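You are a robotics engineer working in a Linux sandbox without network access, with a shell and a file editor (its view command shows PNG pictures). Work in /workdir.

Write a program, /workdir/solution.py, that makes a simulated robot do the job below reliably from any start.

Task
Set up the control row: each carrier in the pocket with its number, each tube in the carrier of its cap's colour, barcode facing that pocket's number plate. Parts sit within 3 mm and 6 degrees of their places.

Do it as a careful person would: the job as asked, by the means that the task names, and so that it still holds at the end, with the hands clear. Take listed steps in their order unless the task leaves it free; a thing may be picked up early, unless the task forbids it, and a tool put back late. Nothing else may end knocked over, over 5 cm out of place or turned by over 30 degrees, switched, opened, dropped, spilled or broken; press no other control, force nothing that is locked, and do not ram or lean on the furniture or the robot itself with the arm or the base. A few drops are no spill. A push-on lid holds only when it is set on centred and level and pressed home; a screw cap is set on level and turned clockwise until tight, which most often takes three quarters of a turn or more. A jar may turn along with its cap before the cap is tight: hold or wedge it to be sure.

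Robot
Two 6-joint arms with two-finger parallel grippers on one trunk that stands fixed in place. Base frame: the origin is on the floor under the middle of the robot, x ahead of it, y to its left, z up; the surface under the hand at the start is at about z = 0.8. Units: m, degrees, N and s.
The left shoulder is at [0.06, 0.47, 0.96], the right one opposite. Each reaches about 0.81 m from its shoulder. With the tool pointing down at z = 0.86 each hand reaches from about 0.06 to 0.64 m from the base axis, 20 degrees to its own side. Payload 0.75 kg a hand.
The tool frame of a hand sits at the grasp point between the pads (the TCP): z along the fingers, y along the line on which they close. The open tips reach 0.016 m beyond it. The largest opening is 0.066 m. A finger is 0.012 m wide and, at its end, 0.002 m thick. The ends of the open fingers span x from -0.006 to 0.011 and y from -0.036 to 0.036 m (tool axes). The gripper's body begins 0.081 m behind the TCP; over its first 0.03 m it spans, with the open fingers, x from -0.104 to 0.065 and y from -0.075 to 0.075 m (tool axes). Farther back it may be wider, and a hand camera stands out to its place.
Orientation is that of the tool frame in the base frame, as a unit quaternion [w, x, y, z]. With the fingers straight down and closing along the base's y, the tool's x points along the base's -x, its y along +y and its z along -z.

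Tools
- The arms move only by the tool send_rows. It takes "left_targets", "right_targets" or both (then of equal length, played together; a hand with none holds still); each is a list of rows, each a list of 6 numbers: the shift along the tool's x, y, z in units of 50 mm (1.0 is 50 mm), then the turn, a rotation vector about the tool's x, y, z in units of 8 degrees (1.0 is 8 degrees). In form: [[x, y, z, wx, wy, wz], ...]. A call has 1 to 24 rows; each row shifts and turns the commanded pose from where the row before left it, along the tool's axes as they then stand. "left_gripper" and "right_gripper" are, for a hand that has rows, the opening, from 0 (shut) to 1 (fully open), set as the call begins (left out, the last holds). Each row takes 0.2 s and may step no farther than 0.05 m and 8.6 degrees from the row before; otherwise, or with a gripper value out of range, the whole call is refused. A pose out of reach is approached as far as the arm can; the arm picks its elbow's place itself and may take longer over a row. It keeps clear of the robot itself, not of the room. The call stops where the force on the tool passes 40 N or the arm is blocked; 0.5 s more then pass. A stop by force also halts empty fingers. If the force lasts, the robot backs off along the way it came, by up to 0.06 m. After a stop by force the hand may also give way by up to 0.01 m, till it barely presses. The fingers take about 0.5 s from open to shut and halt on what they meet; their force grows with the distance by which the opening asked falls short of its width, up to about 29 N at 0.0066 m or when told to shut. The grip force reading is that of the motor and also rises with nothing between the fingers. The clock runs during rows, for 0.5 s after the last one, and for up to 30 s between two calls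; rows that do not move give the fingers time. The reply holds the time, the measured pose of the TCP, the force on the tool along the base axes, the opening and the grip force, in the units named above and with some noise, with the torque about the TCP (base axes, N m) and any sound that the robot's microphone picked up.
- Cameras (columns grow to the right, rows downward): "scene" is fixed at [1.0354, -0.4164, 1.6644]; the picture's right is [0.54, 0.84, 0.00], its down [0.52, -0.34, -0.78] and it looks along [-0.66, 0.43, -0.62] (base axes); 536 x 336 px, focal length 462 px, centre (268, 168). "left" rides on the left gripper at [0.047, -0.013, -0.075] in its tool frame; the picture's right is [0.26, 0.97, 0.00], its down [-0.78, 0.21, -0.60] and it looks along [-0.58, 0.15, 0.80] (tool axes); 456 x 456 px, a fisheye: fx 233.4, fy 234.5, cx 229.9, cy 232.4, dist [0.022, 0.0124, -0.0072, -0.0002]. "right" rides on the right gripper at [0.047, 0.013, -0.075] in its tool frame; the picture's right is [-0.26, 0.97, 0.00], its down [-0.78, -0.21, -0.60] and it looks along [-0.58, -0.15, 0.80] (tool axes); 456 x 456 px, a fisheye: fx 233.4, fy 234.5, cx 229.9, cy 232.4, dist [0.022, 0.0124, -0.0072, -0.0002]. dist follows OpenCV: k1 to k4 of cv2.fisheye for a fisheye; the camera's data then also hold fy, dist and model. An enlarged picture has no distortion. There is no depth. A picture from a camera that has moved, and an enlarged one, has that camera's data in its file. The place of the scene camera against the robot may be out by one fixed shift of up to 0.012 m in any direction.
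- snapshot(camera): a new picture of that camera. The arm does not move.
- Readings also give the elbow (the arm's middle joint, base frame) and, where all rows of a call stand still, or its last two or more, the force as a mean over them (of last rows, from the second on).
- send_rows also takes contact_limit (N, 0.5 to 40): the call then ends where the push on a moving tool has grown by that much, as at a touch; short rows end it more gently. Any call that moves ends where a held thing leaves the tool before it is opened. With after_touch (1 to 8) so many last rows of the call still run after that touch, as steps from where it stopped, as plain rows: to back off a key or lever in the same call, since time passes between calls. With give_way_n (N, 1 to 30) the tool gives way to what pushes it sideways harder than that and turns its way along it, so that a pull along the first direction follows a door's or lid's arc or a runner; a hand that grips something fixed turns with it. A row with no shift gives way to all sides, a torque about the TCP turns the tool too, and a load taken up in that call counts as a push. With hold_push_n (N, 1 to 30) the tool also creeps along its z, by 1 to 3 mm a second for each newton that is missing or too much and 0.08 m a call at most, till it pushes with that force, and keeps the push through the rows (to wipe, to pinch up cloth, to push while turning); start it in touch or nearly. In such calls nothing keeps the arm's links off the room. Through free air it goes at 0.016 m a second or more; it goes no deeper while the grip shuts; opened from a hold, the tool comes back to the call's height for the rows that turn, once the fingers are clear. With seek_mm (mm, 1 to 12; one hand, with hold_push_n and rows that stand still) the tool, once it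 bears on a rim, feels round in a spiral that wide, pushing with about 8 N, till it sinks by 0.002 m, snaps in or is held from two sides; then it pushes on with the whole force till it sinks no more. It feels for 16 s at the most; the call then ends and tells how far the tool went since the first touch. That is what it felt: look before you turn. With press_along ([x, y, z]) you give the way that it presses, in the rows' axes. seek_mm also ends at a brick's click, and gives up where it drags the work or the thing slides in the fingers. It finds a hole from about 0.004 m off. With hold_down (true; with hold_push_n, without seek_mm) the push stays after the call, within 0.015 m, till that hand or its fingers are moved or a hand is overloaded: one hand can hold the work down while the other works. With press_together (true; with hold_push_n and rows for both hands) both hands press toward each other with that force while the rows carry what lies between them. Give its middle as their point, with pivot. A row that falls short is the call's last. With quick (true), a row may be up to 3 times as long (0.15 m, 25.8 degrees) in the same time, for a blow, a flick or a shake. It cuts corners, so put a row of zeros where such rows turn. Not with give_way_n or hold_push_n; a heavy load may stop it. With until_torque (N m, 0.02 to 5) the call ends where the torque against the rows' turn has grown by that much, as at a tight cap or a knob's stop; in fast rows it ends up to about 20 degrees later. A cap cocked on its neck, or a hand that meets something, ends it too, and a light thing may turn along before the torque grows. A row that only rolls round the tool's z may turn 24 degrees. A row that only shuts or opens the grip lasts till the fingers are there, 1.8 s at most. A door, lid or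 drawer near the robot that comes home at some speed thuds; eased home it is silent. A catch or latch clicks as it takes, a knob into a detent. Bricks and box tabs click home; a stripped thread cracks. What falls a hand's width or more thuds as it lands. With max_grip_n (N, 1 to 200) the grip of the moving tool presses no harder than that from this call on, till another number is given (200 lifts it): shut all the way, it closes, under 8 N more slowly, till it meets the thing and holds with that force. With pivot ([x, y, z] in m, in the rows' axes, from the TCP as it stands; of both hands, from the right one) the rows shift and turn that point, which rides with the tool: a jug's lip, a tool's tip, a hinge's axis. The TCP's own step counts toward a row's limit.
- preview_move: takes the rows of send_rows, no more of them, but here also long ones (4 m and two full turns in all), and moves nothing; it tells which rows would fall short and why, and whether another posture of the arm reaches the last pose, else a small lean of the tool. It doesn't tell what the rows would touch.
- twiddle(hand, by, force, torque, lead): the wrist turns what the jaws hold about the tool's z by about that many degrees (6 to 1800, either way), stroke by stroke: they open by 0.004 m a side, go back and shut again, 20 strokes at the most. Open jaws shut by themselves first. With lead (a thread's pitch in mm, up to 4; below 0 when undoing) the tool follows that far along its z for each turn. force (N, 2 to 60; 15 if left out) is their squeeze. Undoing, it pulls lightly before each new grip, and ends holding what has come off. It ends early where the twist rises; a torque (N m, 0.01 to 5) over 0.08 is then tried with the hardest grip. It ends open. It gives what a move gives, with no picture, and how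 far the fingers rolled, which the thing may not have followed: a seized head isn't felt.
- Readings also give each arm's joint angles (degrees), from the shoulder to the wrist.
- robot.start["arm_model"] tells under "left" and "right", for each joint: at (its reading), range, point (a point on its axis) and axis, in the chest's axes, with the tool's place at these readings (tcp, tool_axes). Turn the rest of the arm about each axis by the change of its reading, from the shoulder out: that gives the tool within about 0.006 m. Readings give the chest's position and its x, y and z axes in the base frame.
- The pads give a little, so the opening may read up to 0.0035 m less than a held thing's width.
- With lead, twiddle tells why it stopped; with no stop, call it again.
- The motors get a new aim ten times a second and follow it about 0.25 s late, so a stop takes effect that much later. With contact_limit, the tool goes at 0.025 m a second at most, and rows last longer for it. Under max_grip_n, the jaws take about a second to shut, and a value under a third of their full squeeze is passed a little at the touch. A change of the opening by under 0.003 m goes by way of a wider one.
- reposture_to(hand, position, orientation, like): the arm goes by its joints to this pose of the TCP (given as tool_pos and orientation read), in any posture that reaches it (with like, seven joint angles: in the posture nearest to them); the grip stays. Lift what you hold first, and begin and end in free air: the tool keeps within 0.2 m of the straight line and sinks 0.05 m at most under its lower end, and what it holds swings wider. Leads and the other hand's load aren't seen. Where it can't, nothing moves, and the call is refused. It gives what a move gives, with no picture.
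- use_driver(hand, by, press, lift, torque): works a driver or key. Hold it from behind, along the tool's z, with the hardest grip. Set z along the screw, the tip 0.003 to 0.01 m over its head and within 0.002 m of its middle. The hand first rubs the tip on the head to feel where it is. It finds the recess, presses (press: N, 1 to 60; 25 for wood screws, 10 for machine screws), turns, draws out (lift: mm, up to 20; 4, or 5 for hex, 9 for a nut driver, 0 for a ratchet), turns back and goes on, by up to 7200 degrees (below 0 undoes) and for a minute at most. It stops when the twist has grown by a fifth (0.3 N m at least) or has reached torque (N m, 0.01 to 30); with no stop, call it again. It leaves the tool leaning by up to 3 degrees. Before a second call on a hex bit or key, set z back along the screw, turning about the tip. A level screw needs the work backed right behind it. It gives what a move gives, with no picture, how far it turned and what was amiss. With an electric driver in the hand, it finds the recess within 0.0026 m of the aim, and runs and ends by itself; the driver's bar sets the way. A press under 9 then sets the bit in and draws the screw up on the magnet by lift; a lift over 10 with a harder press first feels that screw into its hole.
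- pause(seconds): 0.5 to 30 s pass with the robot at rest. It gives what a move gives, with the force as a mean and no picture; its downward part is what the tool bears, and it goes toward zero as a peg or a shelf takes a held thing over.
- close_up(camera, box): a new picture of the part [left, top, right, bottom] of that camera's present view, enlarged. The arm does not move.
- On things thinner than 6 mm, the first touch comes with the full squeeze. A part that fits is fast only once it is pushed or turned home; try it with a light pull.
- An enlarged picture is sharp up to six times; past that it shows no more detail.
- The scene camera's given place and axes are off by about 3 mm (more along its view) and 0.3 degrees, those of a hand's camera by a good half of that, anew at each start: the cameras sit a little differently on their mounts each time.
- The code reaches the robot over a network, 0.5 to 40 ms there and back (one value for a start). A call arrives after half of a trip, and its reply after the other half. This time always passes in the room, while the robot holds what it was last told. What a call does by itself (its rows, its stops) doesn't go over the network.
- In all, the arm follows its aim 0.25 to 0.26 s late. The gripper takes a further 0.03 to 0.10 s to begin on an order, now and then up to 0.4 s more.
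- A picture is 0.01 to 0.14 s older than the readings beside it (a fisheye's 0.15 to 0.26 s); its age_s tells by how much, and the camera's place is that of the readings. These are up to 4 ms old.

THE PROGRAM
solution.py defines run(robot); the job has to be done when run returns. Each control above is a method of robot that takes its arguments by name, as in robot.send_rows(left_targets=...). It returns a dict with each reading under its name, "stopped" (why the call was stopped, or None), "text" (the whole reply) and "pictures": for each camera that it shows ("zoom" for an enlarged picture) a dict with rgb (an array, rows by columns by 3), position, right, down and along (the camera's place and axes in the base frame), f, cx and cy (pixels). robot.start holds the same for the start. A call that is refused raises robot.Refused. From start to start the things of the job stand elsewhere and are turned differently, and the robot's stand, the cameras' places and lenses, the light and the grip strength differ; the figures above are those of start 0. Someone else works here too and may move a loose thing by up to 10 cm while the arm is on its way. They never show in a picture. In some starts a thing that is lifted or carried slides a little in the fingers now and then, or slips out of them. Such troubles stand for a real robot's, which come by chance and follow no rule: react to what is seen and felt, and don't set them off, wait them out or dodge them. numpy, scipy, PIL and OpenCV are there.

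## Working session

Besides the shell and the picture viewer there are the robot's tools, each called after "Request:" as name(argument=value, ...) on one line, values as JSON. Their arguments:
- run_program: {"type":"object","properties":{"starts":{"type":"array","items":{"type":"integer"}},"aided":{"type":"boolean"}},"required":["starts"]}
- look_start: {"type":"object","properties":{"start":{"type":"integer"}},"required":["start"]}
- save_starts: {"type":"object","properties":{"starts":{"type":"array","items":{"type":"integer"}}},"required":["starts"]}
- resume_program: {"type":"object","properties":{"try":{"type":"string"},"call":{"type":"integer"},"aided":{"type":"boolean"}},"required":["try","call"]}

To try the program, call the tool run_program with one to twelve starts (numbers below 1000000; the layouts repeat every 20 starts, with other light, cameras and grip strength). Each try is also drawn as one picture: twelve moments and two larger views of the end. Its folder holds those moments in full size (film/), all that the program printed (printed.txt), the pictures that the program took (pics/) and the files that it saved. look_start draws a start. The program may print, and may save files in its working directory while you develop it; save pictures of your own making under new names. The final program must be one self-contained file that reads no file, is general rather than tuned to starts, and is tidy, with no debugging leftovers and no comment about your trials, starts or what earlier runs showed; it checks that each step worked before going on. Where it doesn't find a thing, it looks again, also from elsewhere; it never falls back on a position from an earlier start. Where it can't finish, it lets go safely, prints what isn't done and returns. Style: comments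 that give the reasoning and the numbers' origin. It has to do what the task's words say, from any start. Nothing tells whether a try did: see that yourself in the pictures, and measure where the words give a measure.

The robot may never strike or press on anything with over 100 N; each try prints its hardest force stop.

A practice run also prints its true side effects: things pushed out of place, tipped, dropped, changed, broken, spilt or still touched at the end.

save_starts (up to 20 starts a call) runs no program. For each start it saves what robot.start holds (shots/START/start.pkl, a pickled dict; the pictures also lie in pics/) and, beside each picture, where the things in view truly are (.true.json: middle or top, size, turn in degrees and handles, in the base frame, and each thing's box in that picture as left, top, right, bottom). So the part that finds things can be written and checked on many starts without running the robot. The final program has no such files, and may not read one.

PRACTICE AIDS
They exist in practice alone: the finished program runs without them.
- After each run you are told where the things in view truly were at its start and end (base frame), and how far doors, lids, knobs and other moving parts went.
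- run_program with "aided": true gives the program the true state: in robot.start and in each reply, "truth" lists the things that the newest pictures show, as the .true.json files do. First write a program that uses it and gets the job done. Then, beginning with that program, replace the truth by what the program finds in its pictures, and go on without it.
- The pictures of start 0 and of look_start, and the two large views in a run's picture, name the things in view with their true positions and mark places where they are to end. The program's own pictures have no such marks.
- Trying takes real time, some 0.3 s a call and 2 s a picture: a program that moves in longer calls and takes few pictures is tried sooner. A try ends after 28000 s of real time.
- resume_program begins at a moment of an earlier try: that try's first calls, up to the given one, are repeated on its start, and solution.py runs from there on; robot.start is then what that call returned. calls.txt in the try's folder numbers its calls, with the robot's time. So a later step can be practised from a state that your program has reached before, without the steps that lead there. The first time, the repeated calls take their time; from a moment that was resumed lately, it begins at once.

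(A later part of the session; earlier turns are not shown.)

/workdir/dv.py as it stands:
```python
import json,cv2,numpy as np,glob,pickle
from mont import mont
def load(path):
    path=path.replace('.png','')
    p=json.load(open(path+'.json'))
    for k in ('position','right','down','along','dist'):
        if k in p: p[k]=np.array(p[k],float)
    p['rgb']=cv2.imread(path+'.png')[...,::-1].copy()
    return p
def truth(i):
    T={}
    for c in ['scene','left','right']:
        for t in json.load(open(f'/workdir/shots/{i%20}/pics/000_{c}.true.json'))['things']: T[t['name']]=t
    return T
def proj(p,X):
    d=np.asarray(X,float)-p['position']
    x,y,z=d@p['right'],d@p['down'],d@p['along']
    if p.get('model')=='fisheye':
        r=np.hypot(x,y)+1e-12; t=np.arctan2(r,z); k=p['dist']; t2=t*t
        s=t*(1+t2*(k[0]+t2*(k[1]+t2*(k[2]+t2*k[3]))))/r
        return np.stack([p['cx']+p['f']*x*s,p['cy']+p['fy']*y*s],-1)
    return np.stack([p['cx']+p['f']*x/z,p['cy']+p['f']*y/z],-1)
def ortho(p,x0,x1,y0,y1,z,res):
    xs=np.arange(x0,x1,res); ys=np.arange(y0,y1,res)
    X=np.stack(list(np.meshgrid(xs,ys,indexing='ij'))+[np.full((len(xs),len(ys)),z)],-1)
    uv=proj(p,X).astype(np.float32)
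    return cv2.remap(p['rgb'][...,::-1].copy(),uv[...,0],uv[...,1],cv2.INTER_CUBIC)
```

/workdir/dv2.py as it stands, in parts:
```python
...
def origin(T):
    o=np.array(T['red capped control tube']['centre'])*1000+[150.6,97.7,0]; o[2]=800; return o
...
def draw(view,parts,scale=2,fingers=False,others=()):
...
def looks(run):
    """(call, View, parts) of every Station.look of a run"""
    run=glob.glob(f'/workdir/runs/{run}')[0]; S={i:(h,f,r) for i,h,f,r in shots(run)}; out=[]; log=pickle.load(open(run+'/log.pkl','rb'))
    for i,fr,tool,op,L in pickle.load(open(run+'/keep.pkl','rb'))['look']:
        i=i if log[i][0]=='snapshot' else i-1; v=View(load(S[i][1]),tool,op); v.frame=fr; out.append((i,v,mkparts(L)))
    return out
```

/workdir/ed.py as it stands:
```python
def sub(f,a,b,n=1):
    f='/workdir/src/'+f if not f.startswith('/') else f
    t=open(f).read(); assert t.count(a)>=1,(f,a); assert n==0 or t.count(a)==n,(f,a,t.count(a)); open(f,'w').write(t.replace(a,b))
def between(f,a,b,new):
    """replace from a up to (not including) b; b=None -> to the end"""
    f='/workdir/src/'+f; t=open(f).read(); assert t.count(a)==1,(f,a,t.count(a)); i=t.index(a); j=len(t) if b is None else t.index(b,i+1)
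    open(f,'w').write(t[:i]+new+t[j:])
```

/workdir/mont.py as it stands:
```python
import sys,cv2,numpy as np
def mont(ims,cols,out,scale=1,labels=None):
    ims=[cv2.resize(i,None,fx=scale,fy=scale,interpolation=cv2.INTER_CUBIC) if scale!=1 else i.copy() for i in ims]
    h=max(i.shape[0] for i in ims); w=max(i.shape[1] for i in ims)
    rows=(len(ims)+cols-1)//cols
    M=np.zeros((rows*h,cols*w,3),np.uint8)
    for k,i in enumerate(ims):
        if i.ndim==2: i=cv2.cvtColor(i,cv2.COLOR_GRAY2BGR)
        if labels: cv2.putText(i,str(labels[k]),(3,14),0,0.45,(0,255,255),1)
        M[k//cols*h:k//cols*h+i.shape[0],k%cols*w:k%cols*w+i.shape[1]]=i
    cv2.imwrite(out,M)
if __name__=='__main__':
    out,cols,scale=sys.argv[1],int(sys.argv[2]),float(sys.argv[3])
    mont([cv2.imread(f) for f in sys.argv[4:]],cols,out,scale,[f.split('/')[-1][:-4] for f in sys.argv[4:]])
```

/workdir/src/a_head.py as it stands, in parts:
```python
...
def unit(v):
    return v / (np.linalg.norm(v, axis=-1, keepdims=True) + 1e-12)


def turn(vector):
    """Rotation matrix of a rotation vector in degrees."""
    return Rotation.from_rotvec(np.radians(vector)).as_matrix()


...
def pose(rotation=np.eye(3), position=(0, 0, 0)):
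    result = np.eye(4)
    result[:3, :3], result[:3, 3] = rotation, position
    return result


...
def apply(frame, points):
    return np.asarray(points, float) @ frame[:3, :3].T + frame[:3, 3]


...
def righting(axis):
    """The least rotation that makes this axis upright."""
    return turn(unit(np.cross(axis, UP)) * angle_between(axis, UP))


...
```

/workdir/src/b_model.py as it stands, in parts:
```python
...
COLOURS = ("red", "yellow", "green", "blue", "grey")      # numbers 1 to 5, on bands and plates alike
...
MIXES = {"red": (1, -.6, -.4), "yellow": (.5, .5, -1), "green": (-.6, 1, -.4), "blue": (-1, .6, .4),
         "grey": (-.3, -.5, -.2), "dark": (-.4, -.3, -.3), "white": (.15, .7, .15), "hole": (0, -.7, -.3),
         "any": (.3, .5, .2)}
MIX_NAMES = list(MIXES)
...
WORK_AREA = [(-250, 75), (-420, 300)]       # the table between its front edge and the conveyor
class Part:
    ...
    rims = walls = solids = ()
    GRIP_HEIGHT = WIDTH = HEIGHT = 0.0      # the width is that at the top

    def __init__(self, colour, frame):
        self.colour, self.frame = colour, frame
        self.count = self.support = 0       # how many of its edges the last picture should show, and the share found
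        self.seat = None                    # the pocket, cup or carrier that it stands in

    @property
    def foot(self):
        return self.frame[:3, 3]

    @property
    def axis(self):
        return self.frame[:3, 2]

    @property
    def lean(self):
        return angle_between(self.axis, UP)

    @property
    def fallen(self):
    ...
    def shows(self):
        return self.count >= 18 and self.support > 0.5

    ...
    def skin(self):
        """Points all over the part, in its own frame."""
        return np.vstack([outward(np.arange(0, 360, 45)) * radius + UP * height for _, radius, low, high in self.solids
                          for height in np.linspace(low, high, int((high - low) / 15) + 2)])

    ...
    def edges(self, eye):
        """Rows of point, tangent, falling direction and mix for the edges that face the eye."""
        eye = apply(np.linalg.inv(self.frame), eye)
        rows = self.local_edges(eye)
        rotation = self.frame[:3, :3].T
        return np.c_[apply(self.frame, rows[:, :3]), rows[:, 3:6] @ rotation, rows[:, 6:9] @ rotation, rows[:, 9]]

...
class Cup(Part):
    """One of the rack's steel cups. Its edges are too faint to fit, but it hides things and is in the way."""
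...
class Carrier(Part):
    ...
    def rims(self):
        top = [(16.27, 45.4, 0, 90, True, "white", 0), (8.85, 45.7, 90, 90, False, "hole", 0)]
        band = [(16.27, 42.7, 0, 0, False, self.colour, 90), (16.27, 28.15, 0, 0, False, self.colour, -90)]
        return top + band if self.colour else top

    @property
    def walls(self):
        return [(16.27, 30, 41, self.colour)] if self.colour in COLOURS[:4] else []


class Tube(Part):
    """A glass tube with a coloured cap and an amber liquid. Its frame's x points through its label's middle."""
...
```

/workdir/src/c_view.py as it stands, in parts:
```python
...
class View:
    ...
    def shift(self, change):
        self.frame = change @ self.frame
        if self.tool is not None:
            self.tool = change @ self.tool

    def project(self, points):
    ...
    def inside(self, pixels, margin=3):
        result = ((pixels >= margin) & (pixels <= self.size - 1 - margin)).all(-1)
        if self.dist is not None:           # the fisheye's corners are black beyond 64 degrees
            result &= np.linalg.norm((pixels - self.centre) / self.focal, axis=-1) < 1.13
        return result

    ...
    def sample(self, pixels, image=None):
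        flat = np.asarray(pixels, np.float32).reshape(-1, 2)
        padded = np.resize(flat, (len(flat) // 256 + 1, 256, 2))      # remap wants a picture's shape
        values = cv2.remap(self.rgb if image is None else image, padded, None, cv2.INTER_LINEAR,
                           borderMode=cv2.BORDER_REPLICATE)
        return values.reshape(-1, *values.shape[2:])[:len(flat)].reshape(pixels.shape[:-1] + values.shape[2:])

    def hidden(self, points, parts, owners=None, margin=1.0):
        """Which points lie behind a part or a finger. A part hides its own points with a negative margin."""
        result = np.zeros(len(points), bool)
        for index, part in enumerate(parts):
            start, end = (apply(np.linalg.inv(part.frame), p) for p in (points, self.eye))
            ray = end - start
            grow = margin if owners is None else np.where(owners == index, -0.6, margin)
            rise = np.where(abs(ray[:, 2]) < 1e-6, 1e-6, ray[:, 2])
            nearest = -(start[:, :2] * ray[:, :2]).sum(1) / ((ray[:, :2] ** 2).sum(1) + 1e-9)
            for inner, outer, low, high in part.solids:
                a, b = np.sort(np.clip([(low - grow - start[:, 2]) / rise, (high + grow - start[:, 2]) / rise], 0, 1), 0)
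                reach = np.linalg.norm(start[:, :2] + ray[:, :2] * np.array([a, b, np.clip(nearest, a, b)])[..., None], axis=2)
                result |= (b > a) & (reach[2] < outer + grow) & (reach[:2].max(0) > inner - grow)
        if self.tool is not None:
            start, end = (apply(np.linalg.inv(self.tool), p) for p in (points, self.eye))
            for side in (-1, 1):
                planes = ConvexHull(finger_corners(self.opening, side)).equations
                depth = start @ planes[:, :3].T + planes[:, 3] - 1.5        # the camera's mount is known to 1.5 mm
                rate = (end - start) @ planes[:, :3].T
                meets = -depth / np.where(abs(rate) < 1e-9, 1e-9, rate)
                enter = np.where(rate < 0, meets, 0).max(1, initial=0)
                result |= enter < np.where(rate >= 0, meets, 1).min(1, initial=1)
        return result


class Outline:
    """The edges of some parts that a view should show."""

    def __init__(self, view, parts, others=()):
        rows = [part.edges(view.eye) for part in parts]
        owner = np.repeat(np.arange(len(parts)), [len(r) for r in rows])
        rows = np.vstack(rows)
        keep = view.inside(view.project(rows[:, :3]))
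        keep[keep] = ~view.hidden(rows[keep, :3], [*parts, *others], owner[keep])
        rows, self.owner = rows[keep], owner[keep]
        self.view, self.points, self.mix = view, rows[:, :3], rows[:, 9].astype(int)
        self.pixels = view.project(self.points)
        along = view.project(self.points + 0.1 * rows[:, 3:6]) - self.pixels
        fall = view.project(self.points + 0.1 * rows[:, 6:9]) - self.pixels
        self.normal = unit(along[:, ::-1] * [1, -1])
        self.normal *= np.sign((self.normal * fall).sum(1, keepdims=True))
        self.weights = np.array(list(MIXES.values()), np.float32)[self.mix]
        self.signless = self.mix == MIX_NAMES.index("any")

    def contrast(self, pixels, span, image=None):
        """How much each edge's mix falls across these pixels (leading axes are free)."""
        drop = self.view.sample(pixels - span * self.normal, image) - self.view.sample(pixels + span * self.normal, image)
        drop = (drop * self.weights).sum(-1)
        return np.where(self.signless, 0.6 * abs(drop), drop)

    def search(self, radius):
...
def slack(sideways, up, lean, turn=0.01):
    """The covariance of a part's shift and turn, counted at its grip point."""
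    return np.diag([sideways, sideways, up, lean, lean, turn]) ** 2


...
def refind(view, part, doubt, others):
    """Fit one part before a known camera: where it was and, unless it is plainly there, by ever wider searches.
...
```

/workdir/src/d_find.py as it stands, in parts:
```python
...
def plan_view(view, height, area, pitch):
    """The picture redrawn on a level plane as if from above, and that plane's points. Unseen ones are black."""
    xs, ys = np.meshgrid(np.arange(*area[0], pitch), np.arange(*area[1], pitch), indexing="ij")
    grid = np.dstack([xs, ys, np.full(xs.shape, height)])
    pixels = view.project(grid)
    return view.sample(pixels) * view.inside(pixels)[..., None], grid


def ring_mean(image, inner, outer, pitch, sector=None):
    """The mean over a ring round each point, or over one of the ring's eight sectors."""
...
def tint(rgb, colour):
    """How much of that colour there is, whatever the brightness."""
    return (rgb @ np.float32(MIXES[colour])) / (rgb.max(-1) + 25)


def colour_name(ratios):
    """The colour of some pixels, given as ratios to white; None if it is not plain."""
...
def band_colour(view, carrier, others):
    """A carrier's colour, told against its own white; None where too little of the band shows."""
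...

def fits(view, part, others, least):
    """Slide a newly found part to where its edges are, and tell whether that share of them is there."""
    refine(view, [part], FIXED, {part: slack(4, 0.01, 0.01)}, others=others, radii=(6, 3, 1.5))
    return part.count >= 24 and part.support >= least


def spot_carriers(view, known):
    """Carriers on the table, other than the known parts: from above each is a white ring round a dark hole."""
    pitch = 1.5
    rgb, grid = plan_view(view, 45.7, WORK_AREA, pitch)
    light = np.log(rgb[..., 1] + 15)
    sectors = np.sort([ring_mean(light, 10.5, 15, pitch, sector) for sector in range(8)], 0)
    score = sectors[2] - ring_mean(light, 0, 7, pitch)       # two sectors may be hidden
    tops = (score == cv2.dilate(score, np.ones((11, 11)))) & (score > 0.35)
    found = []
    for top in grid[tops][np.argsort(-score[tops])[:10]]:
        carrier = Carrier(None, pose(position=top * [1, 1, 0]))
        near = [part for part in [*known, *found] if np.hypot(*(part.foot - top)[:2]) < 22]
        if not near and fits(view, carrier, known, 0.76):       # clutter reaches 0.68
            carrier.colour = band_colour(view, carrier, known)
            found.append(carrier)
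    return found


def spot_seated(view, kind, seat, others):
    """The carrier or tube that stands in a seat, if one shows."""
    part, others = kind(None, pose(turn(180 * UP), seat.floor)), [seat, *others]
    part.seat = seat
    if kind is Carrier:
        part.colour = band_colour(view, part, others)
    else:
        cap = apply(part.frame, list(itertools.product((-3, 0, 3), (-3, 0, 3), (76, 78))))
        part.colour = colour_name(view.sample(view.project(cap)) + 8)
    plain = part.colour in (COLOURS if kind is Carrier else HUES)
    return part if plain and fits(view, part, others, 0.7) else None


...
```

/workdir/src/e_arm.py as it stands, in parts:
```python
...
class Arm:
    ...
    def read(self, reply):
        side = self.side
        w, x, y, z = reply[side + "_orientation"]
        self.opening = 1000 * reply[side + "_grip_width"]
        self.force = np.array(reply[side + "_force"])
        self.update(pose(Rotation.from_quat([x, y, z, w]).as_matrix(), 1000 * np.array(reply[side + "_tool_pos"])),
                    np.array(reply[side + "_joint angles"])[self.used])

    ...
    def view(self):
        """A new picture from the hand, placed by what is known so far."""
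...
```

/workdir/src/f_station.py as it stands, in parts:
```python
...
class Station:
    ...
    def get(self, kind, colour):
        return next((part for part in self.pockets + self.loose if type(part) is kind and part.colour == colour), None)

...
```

View /workdir/v/a.png

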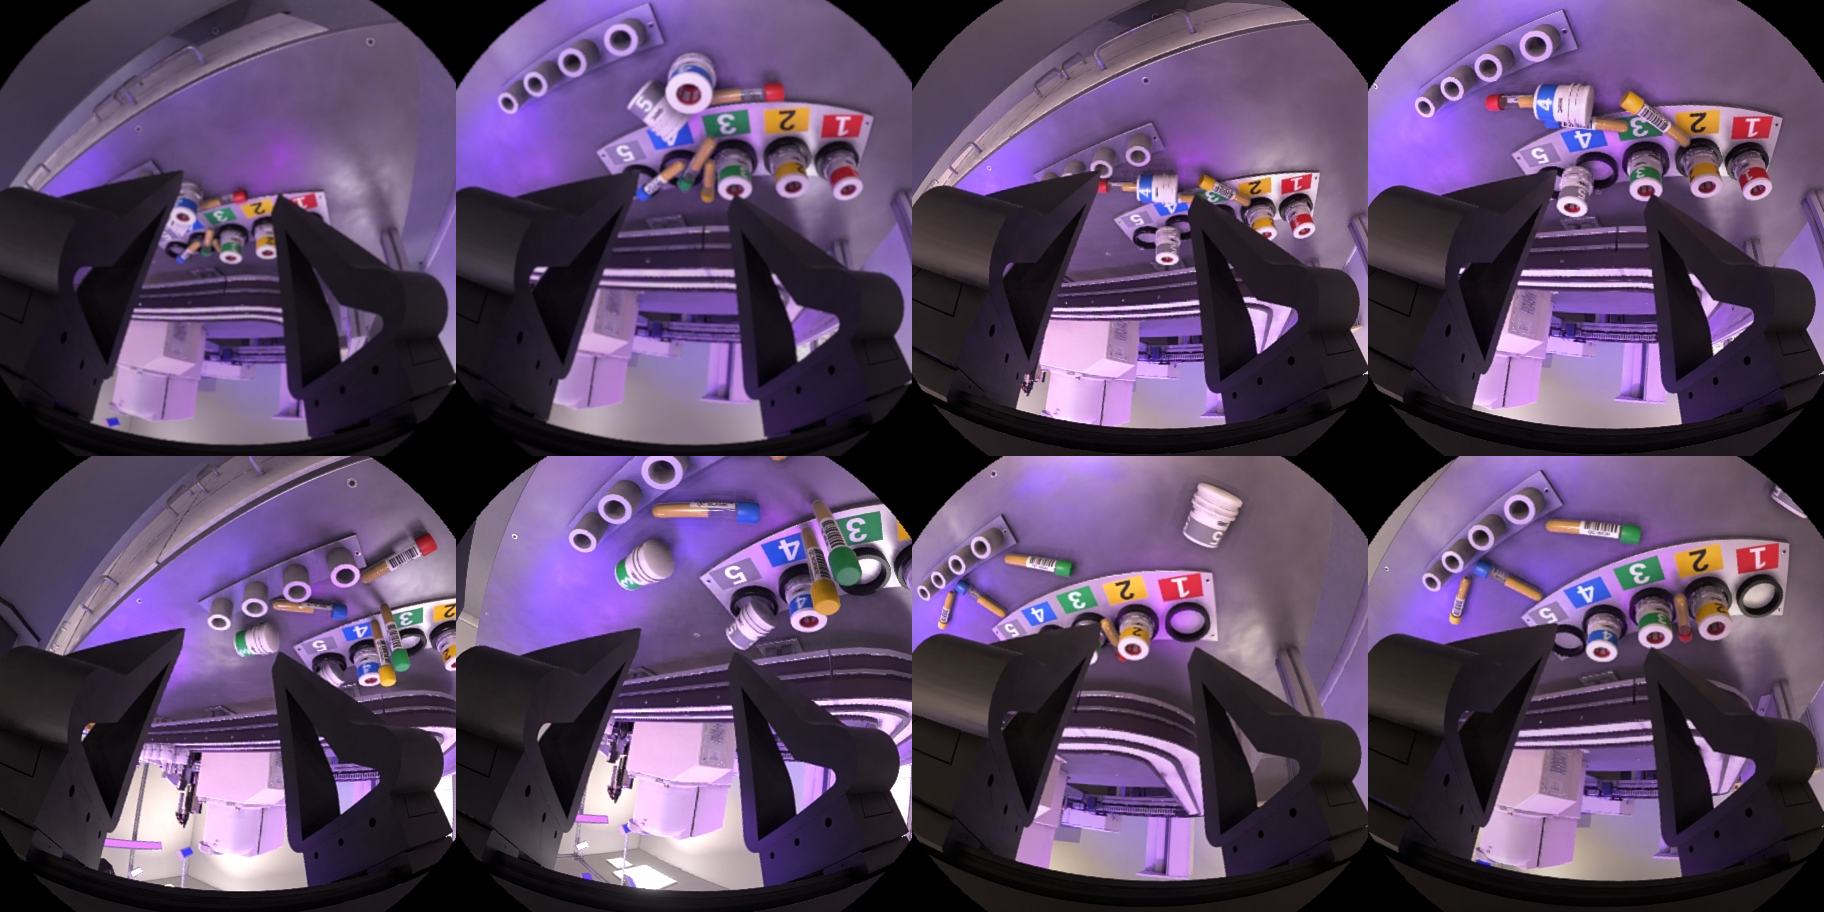

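```bash
cd /workdir; cp -r src src_ctx4; python3 - <<'E'
from ed import *
sub('b_model.py','''        band = [(16.27, 42.7, 0, 0, False, self.colour, 90), (16.27, 28.15, 0, 0, False, self.colour, -90)]
        return top + band if self.colour else top

    @property
    def walls(self):
        return [(16.27, 30, 41, self.colour)] if self.colour in COLOURS[:4] else []
''','''        band = [(16.27, 42.7, 0, 0, False, self.colour, 90), (16.27, 28.15, 0, 0, False, self.colour, -90)]
        bottom = [(18.8, 0.5, 0, -90, True, "any", -45)]        # the white shows well only where it lies in the light
        return top + (band if self.colour else []) + (bottom if self.fallen else [])

    @property
    def walls(self):
        band = [(16.27, 30, 41, self.colour)] if self.colour in COLOURS[:4] else []
        return band + ([(16.27, 18, 27, "any"), (18.8, 2, 14, "any")] if self.fallen else [])
''')
sub('d_find.py','''def spot_carriers(view, known):''','''def peaks(score, grid, least, count):
    """The points of a plan view at which a score stands out the most."""
    tops = (score == cv2.dilate(score, np.ones((11, 11)))) & (score > least)
    return grid[tops][np.argsort(-score[tops])[:count]]


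def spot_carriers(view, known):''')
sub('d_find.py','''    tops = (score == cv2.dilate(score, np.ones((11, 11)))) & (score > 0.35)
    found = []
    for top in grid[tops][np.argsort(-score[tops])[:10]]:''','''    found = []
    for top in peaks(score, grid, 0.35, 10):''')
sub('d_find.py','''def spot_seated(''','''def poses_round(view, part, spot):
    """Guesses for a part whose cap or band shows at a spot, with their scores: every direction of its axis is tried.

    A roll about the line of sight leaves the same edges in view, so they are worked out once for each slant.
    """
    sight, image, guesses = unit(view.eye - spot), cv2.GaussianBlur(view.rgb, (0, 0), 1.2), []
    for slant in range(20, 170, 12):
        rotation = righting(sight).T @ turn([0, slant, 0])
        front = np.array([-0.4 * part.WIDTH, 0, part.GRIP_HEIGHT])
        part.frame = pose(rotation, spot - rotation @ front)
        rows = part.edges(view.eye)
        rows = rows[~view.hidden(rows[:, :3], [part], np.zeros(len(rows)), fingers=False)]
        across = unit(np.cross(rows[:, 3:6], sight))
        across *= 2.5 * np.sign((across * rows[:, 6:9]).sum(1, keepdims=True))
        rolls = turn(np.arange(0, 360, 8)[:, None] * sight).transpose(0, 2, 1)
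        # Each guess slides along the line of sight till it rests about as high as the row's plate.
        lowest = ((apply(part.frame, part.skin()) - spot) @ rolls)[..., 2].min(1)
        spots = spot + sight * (3 - lowest - spot[2])[:, None] / sight[2]
        inner, outer = (view.sample(view.project((rows[:, :3] + side * across - spot) @ rolls + spots[:, None]), image)
                        for side in (-1, 1))
        scores = np.tanh(edge_drop(inner - outer, rows[:, 9].astype(int)) / 40).mean(1)
        k = scores.argmax()
        guesses.append((scores[k], pose(rolls[k].T, spots[k]) @ pose(position=-spot) @ part.frame))
    return guesses


def spot_fallen(view, kind, colour, others):
    """A part that has left the hand and may now lie, lean or stand anywhere, if it shows."""
    pitch = 2.0
    rgb, grid = plan_view(view, kind.WIDTH, WORK_AREA, pitch)
    if colour == "grey":        # its band is a dark patch beside the white
        light = np.log(rgb[..., 1] + 15)
        score = np.max([ring_mean(light, 9, 18, pitch, sector) for sector in range(8)], 0) - ring_mean(light, 0, 6, pitch)
        score *= ring_mean(np.ptp(rgb, axis=2) / (rgb.max(2) + 25), 0, 6, pitch) < 0.3
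    else:
        score = ring_mean(tint(rgb, colour), 0, 6, pitch) - ring_mean(tint(rgb, colour), 14, 20, pitch)
    spots = peaks(score, grid, 0.06, 40)
    spots = spots[~view.hidden(spots, others) & view.inside(view.project(spots), 12)][:16 if colour == "grey" else 8]
    guesses = [guess for spot in spots for guess in poses_round(view, kind(colour, None), spot)]
    parts = [kind(colour, frame) for _, frame in sorted(guesses, key=lambda guess: -guess[0])[:6]]
    for part, g in zip(parts, sorted(guesses, key=lambda guess: -guess[0])): part.score = g[0]  #D
    parts = [part for part in parts if refind(view, part, slack(2.5, 4, 5), others) and -4 < part.bottom < 55]
    return max(parts, key=lambda part: part.count * (part.support - 0.6), default=None)


def spot_seated(''')
sub('c_view.py','''    def hidden(self, points, parts, owners=None, margin=1.0):''','''    def hidden(self, points, parts, owners=None, margin=1.0, fingers=True):''')
sub('c_view.py','''        if self.tool is not None:
            start, end = (apply(np.linalg.inv(self.tool)''','''        if fingers and self.tool is not None:
            start, end = (apply(np.linalg.inv(self.tool)''')
sub('c_view.py','''class Outline:''','''def edge_drop(difference, mixes):
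    """How much each edge's mix falls, given the difference of the colours on its two sides."""
    drop = (difference * np.array(list(MIXES.values()), np.float32)[mixes]).sum(-1)
    return np.where(mixes == MIX_NAMES.index("any"), 0.6 * abs(drop), drop)


class Outline:''')
sub('c_view.py','''        self.weights = np.array(list(MIXES.values()), np.float32)[self.mix]
        self.signless = self.mix == MIX_NAMES.index("any")
''','')
sub('c_view.py','''        drop = self.view.sample(pixels - span * self.normal, image) - self.view.sample(pixels + span * self.normal, image)
        drop = (drop * self.weights).sum(-1)
        return np.where(self.signless, 0.6 * abs(drop), drop)
''','''        inner, outer = (self.view.sample(pixels + side * span * self.normal, image) for side in (-1, 1))
        return edge_drop(inner - outer, self.mix)
''')
sub('b_model.py','''    @property
    def grip_point(self):''','''    @property
    def bottom(self):
        return apply(self.frame, self.skin())[:, 2].min()

    @property
    def grip_point(self):''')
E
cat > t_f1.py <<'E'
exec(open('/workdir/dv2.py').read())
import multiprocessing as mp
def job(s):
    run=f'018_start{s}'; log=pickle.load(open(f'runs/{run}/log.pkl','rb')); out=[]
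    o=origin({t['name']:t for t in log[0][2]['truth']})
    drops=[(int(l.split()[0]),*l.split()[2:4]) for l in open(f'runs/{run}/notes.txt') if ' DROP ' in l]
    L=looks(run); L=[l for l in L[:-8] if any(0<l[0]-d[0]<=4 for d in drops)]+L[-8:]
    for n,(i,v,P) in enumerate(L):
        T={t['name']:t for t in log[i][2]['truth']}
        todo=[d for d in drops if d[0]<i] if n>=len(L)-8 else [d for d in drops if 0<i-d[0]<=4]
        cups=[Cup(np.array([-150.,y,0])) for y in(-54,-98,-142,-186)]
        for _,c,k in todo:
            kind=Tube if k=='tube' else Carrier
            others=[p for p in P if str(p)!=f'{c} {k}']+cups
            t0=time.time(); p=spot_fallen(v,kind,c,others); dt=time.time()-t0
            t=T.get(c+(' capped control tube' if k=='tube' else ' banded carrier'))
            tc=np.array(t['centre'])*1000-o if t else None
            vis=t is not None and v.inside(v.project(tc[None]),15)[0] and not v.hidden(tc[None],others)[0]
            m=p.foot+p.axis*p.HEIGHT/2 if p else None
            out.append(dict(s=s,i=i,name=f'{c} {k}',vis=vis,dist=np.linalg.norm(tc-v.eye) if t else 0,tc=tc,tilt=t['tilt'] if t else 0,m=m,frame=p.frame if p else None,lean=p.lean if p else 0,count=p.count if p else 0,sup=p.support if p else 0,score=p.score if p else 0,dt=dt,bottom=p.bottom if p else 0))
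    return out
if __name__=='__main__':
    R=sum(mp.Pool(2).map(job,[0,11,8,12,15,16]),[]); pickle.dump(R,open('/tmp/f1.pkl','wb'))
    print('time',np.mean([r['dt'] for r in R]))
    for key in sorted({(r['s'],r['name']) for r in R}):
        rr=[r for r in R if (r['s'],r['name'])==key]; t=[r for r in rr if r['tc'] is not None]
        txt=[]
        for r in rr:
            if r['m'] is None: txt.append('-' if r['vis'] else ''); continue
            e=np.linalg.norm(r['m']-r['tc']) if r['tc'] is not None else 999
            txt.append((f"{r['sup']*100:.0f}/{r['count']}({e:.0f},{r['lean']-r['tilt']:.0f})" if e<15 else f"X{r['sup']*100:.0f}/{r['count']}") if r['sup']>.65 else ('-' if r['vis'] else ''))
        print(key[0],key[1][:3]+key[1].split()[1][0].upper(),t[-1]['tc'].round().astype(int) if t else '',t[-1]['tilt'] if t else '',' '.join(filter(None,txt)))
E
time python3 t_f1.py
```

```text
time 1.3353045987494199
0 bluC [-101  -18   23] 0 - 91/85(2,1) 82/67(2,1) 91/67(2,3) 85/60(1,1) - 87/82(2,1) 88/86(3,3)
0 bluT [  3 -84  21] 90 93/55(9,-8) X73/49 X71/51 X75/51 X67/39 92/53(14,-7) 85/40(9,-7) X66/56
0 greT [-13 -37  22] 95 91/53(6,-1) X86/22 X71/51 X73/49 - - X68/50 X70/33
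0 greC [-82 -52  20] 100 - - - -
0 redT [-76  13   7] 88 100/57(4,1) X71/52 X69/39 X90/51 X73/55 X73/52 X69/51 X76/51 X67/51
0 yelT [ 19 -31  17] 104 98/62(2,0) X73/51 X84/51 X84/31 - 80/51(1,-0) X69/51 X65/52
8 bluT [ -8 -66  91] 0 - X81/43 X70/57 X78/55 X72/50 X100/65 -
8 greT [-100  -64    8] 88 88/60(3,1) - 89/57(1,-3) X75/40 97/67(1,-0) 100/65(0,-0) - X88/49
8 greC [-40 -81  28] 0 93/73(1,1) 96/74(7,3) - 92/39(5,2) - -
8 redT [-4 29 20] 100 X66/50 - X77/53 94/62(7,1) X68/53 X95/55 X91/53 X80/49
8 yelC [-125  178   18] 95 X72/104 - - 88/100(2,2)
8 yelT [-33 -30  17] 80 - X69/42 X82/68 X79/29 X92/40 - X100/66 100/54(1,-0) X79/48
11 bluC [-93 -57  18] 94 78/101(3,3) - - - - -
11 bluT [-65 -47  11] 94 97/58(4,1) X67/58 X95/20 X77/53 X68/40 83/65(3,-4) 71/56(2,7) X71/45 -
11 greT [-322  156 -792] 88 X91/22 X85/27 X66/53 X67/30 X78/40 X76/66 X66/38
11 greC [  2 -80  38] 0 99/72(1,1) - - - - X86/21
11 redT [-105  -94   13] 98 100/31(4,9) X86/22 X73/51 X75/51 X75/55 X67/52 X77/39 X69/51 X93/30
11 yelT [-52  20  11] 90 - X91/22 X71/56 X69/52 X79/39 X71/51 X82/39 85/66(0,-6) X89/36
12 bluT [-106 -102    8] 88 100/60(2,1) 79/48(5,8) X71/51 X84/64 X70/37 98/58(2,4) 87/63(1,-0) 82/66(6,-1) X73/37
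12 greC [ -93 -177   18] 95 66/92(4,-0) - - X70/27
12 greT [-73 -24  40] 0 98/57(2,0) X71/35 X71/51 91/64(10,7) X66/29 98/64(1,0) 98/62(2,1) X75/55 X88/43
12 greC [  19 -124   29] 74 - - - - X78/27
12 redT [-133   -4    8] 88 100/58(3,1) X69/29 98/65(2,2) X77/47 X82/39 X69/54 99/67(1,-2) 97/67(4,2) 98/63(1,0)
12 yelT [-56 -40  45] 0 76/62(3,1) X84/19 X100/65 82/67(8,25) X81/53 100/64(3,1) X98/66 X71/51 X100/64
15 bluT [ -94 -124    8] 88 98/52(3,1) X87/52 X66/68 84/63(2,-2) X100/59 X78/64
15 greT [-104  -21    8] 88 100/58(2,0) X79/58 100/52(1,-1) X69/51 X79/28 X100/53 98/64(2,-2) 83/64(1,-1) 88/65(7,-2)
15 greC [-106  153   18] 95 - - - - -
15 redC [-379  613 -782] 95 
15 redT [14 28 18] 105 98/46(4,-2) - X67/51 X74/39 X73/56 X96/53 - X66/68
15 yelT [-107 -203    8] 88 98/62(1,1) X83/18 X71/51 X78/32 X72/53 100/53(4,3) X71/52 X88/65
16 bluC [-70 -34  27] 18 - 78/122(3,-1) 79/123(2,1) 81/118(3,0) 83/120(0,0) 72/120(1,0)
16 bluT [-86 -55   7] 88 93/55(2,-2) X80/51 X75/60 X66/68 - X98/60 - X70/33
16 greT [-128  -14    8] 88 - 100/50(4,-5) X68/68 97/59(1,1) 100/59(3,2) 92/49(1,-2) 98/53(7,3)
16 greC [-76 105  23] 0 X76/110 - 97/74(1,1) -
16 redT [-94 -89  14] 77 100/59(1,1) 83/53(9,17) - 94/53(11,18) X66/56 92/53(9,21) 94/53(5,16) X84/37 X72/53
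16 yelT [-27  22  45] 0 X94/49 X78/46 X74/53 X94/52 X69/51 X94/53 X91/55 - X98/53
real	3m56.648s
user	7m1.684s
sys	0m34.509s
```

```bash
cd /workdir; cat > t_f2.py <<'E'
exec(open('/workdir/dv2.py').read())
R=pickle.load(open('/tmp/f1.pkl','rb'))
err=lambda r: np.linalg.norm(r['m']-r['tc']) if r['tc'] is not None else 999
sel=[r for r in R if r['m'] is not None and eval(sys.argv[1])] if len(sys.argv)<3 else [r for r in R if r['tc'] is not None and eval(sys.argv[1])]
print(len(sel)); sel=sel[::max(1,len(sel)//24)][:24]; C={}; ims=[]
for r in sel:
    if r['s'] not in C: C[r['s']]={i:(v,P) for i,v,P in looks(f"018_start{r['s']}")}
    v,P=C[r['s']][r['i']]; c,k=r['name'].split(); ps=[(Tube if k=='tube' else Carrier)(c,r['frame'])] if r['m'] is not None else []
    im=draw(v,ps,2); u=(v.project((r['m'] if len(sys.argv)<3 else r['tc'])[None])[0]*2).astype(int)
    im=np.pad(im,((130,130),(130,130),(0,0)))[u[1]:u[1]+260,u[0]:u[0]+260].copy()
    cv2.putText(im,f"{r['s']} {r['name']} {r['sup']:.2f}/{r['count']} s{r['score']:.2f}",(3,14),0,.45,(255,255,255)); ims.append(im)
ims+=[np.zeros_like(ims[0])]*(-len(ims)%6)
cv2.imwrite('v/a.png',np.vstack([np.hstack(ims[k:k+6]) for k in range(0,len(ims),6)]))
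E
python3 t_f2.py "err(r)>15 and r['sup']>.74 and r['count']>35"
```

```text
54
```

View /workdir/v/a.png

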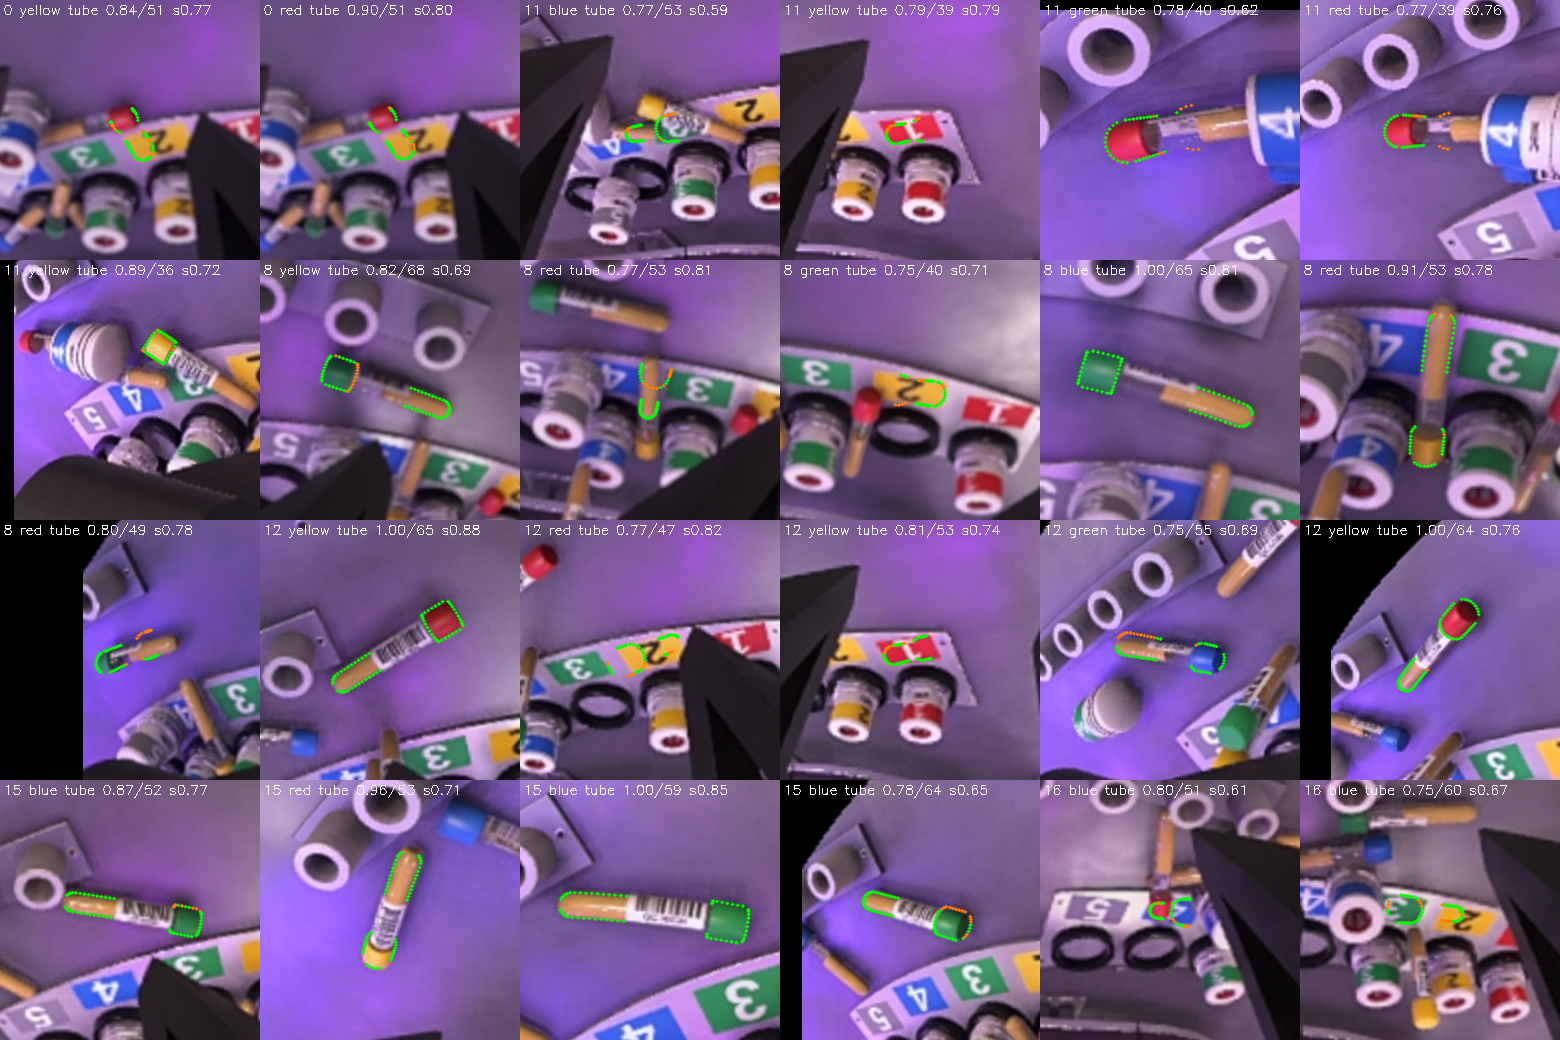

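```bash
cd /workdir; python3 - <<'E'
from ed import *
sub('d_find.py','''def fits(view, part, others, least):''','''def cap_colour(view, tube):
    cap = apply(tube.frame, list(itertools.product((-3, 0, 3), (-3, 0, 3), (72, 75, 78))))
    return colour_name(view.sample(view.project(cap)) + 8)


def colour_of(view, part, others):
    return band_colour(view, part, others) if isinstance(part, Carrier) else cap_colour(view, part)


def fits(view, part, others, least):''')
sub('d_find.py','''    if kind is Carrier:
        part.colour = band_colour(view, part, others)
    else:
        cap = apply(part.frame, list(itertools.product((-3, 0, 3), (-3, 0, 3), (76, 78))))
        part.colour = colour_name(view.sample(view.project(cap)) + 8)
''','''    part.colour = colour_of(view, part, others)
''')
between('d_find.py','def poses_round(','def spot_seated(','''def poses_round(view, part, spot):
    """Guesses for a part whose cap or band shows at a spot, with their scores: every direction of its axis is tried.

    A roll about the line of sight leaves the same edges in view, so they are worked out once for each slant.
    """
    sight, image, guesses = unit(view.eye - spot), cv2.GaussianBlur(view.rgb, (0, 0), 1.2), []
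    rolls = turn(np.arange(0, 360, 8)[:, None] * sight).transpose(0, 2, 1)
    for slant in range(30, 151, 12):
        rotation = righting(sight).T @ turn([0, slant, 0])
        part.frame = pose(rotation, spot - rotation @ [-0.4 * part.WIDTH, 0, part.GRIP_HEIGHT])
        rows = part.edges(view.eye)
        rows = rows[~view.hidden(rows[:, :3], [part], np.zeros(len(rows)), fingers=False)]
        across = unit(np.cross(rows[:, 3:6], sight))
        across *= 2.5 * np.sign((across * rows[:, 6:9]).sum(1, keepdims=True))
        # Each guess slides along the line of sight till it rests about as high as the row's plate.
        lowest = ((apply(part.frame, part.skin()) - spot) @ rolls)[..., 2].min(1)
        spots = spot + sight * (3 - lowest - spot[2])[:, None] / sight[2]
        inner, outer = (view.sample(view.project((rows[:, :3] + side * across - spot) @ rolls + spots[:, None]), image)
                        for side in (-1, 1))
        scores = np.tanh(edge_drop(inner - outer, rows[:, 9].astype(int)) / 40).mean(1)
        k = scores.argmax()
        guesses.append((scores[k], pose(rolls[k].T, spots[k]) @ pose(position=-spot) @ part.frame))
    return guesses


def spot_fallen(view, kind, colour, others):
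    """A part that has left the hand and may now lie, lean or stand anywhere, if it shows."""
    pitch = 2.0
    rgb, grid = plan_view(view, kind.WIDTH, WORK_AREA, pitch)
    if colour == "grey":        # its band is a dark patch beside the white
        light = np.log(rgb[..., 1] + 15)
        score = np.max([ring_mean(light, 9, 18, pitch, sector) for sector in range(8)], 0) - ring_mean(light, 0, 6, pitch)
        score *= ring_mean(np.ptp(rgb, axis=2) / (rgb.max(2) + 25), 0, 6, pitch) < 0.3
    else:
        score = ring_mean(tint(rgb, colour), 0, 6, pitch) - ring_mean(tint(rgb, colour), 14, 20, pitch)
    spots = peaks(score, grid, 0.06, 60)
    spots = spots[~view.hidden(spots, others) & view.inside(view.project(spots), 12)]
    patch = np.array(list(itertools.product((-3, 0, 3), (-3, 0, 3), [0])))
    spots = [spot for spot in spots if np.linalg.norm(spot - view.eye) < 1.3 * view.focal[0]
             and (colour == "grey" or colour_name(view.sample(view.project(spot + patch)) + 8) == colour)]
    guesses = [guess for spot in spots[:12] for guess in poses_round(view, kind(colour, None), spot)]
    parts = [kind(colour, frame) for _, frame in sorted(guesses, key=lambda guess: -guess[0])[:8]]
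    for part, g in zip(parts, sorted(guesses, key=lambda guess: -guess[0])): part.score = g[0]  #D
    parts = [part for part in parts if refind(view, part, slack(2.5, 4, 5), others) and -4 < part.bottom < 55
             and colour_of(view, part, others) == colour and abs(unit(view.eye - part.grip_point) @ part.axis) < 0.9]
    return max(parts, key=lambda part: part.count * (part.support - 0.6), default=None)


''')
E
sed -i "s/key\[1\]\[:3\]+/key[1].split()[0]+/" t_f1.py; time python3 t_f1.py
```

```text
time 1.780585002751998
0 blueC [-101  -18   23] 0 - 91/85(1,1) 86/66(2,0) 94/67(1,3) - 81/80(1,2) 87/82(1,2) 90/86(3,3)
0 blueT [  3 -84  21] 90 93/55(9,-9) X69/35 - - X94/52 X89/38
0 greenT [-13 -37  22] 95 91/53(6,-1) X86/22 X76/50 - - - X70/23
0 greyC [-82 -52  20] 100 - - - -
0 redT [-76  13   7] 88 100/57(4,1) - X80/40 X68/56 - - -
0 yellowT [ 19 -31  17] 104 97/62(2,0) - X68/47 - -
8 blueT [ -8 -66  91] 0 - - X67/24 -
8 greenT [-100  -64    8] 88 88/60(3,0) - 86/66(3,-9) 94/67(2,-1) 100/65(1,-1) - -
8 greyC [-40 -81  28] 0 92/73(1,1) - - 92/39(4,1) - -
8 redT [-4 29 20] 100 - - - 94/36(3,7) - X80/30
8 yellowC [-125  178   18] 95 X71/103 - - 84/99(2,2)
8 yellowT [-33 -30  17] 80 - - X86/29 - 93/55(1,-3) 100/54(1,-0) X71/28
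11 blueC [-93 -57  18] 94 78/100(3,3) 72/101(3,1) - - 75/97(2,-1) -
11 blueT [-65 -47  11] 94 97/58(4,1) X71/58 X66/53 - 78/65(3,-5) - 74/53(3,1) -
11 greenT [-322  156 -792] 88 
11 greyC [  2 -80  38] 0 99/72(1,1) - - - -
11 redT [-105  -94   13] 98 94/33(6,7) X69/61 X70/46 - - - X73/37
11 yellowT [-52  20  11] 90 - X92/24 X69/54 - 100/44(3,5) 75/67(5,-6) 86/66(1,-7) -
12 blueT [-106 -102    8] 88 100/60(2,1) 83/48(3,6) 87/45(7,2) 95/64(1,3) 69/68(11,-9) 77/64(15,-3) -
12 greenC [ -93 -177   18] 95 67/93(4,-2) 71/93(3,-2) 69/91(3,-3)
12 greenT [-73 -24  40] 0 98/57(2,0) X76/42 X75/61 - 98/64(1,0) 98/62(2,0) -
12 greyC [  19 -124   29] 74 - - - - X73/26
12 redT [-133   -4    8] 88 100/58(3,1) 79/66(3,-5) 97/67(1,1) 88/34(6,4) 96/67(1,-2) 99/68(4,2) 98/64(2,-0)
12 yellowT [-56 -40  45] 0 76/62(3,1) X76/25 X83/35 - 100/64(3,1) -
15 blueT [ -94 -124    8] 88 94/52(1,0) X74/50 83/64(3,-3) 80/66(5,-8)
15 greenT [-104  -21    8] 88 100/58(2,0) X76/59 100/52(0,-3) 100/61(1,3) 86/64(1,1) 83/66(9,-2)
15 greyC [-106  153   18] 95 - - - - -
15 redC [-379  613 -782] 95 
15 redT [14 28 18] 105 100/46(5,-2) - - - - - -
15 yellowT [-107 -203    8] 88 98/62(1,1) X76/25 X71/48 100/52(5,3)
16 blueC [-70 -34  27] 18 82/120(1,0) 78/122(1,-1) 81/122(2,1) 81/118(3,0) 79/120(1,0) 72/120(1,0)
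16 blueT [-86 -55   7] 88 96/55(4,7) - 66/65(12,-11) - - - -
16 greenT [-128  -14    8] 88 X72/61 100/51(3,2) - 97/65(2,0) 95/60(2,1) 85/53(1,-3) X70/20
16 greyC [-76 105  23] 0 96/74(2,1) - - 90/73(2,2)
16 redT [-94 -89  14] 77 100/59(1,1) - - 94/51(10,20) 91/55(2,7) 100/48(4,2) - X65/43
16 yellowT [-27  22  45] 0 - X67/51 - X69/48
real	5m18.814s
user	6m19.726s
sys	1m10.705s
```

```bash
cd /workdir; cat > t_f2.py <<'E'
exec(open('/workdir/dv2.py').read())
R=pickle.load(open('/tmp/f1.pkl','rb'))
err=lambda r: np.linalg.norm(r['m']-r['tc']) if r['tc'] is not None and r['m'] is not None else 999
sel=[r for r in R if eval(sys.argv[1])]; Z=int(sys.argv[2]) if len(sys.argv)>2 else 2
print(len(sel)); sel=sel[::max(1,len(sel)//18)][:18]; C={}; ims=[]
for r in sel:
    if r['s'] not in C: C[r['s']]={i:(v,P) for i,v,P in looks(f"018_start{r['s']}")}
    v,P=C[r['s']][r['i']]; c,k=r['name'].split(); ps=[(Tube if k=='tube' else Carrier)(c,r['frame'])] if r['m'] is not None else []
    im=draw(v,ps,Z); u=(v.project((r['m'] if err(r)>15 and r['m'] is not None and len(sys.argv)>3 else r['tc'])[None])[0]*Z).astype(int)
    im=np.pad(im,((130,130),(130,130),(0,0)))[u[1]:u[1]+260,u[0]:u[0]+260].copy()
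    cv2.putText(im,f"{r['s']} {r['name']} {r['sup']:.2f}/{r['count']} d{r['dist']:.0f}",(3,14),0,.45,(255,255,255)); ims.append(im)
ims+=[np.zeros_like(ims[0])]*(-len(ims)%6)
cv2.imwrite('v/a.png',np.vstack([np.hstack(ims[k:k+6]) for k in range(0,len(ims),6)]))
E
python3 t_f2.py "'carrier' in r['name'] and r['tilt']>50 and r['vis'] and r['dist']<250" 3
```

```text
9
```

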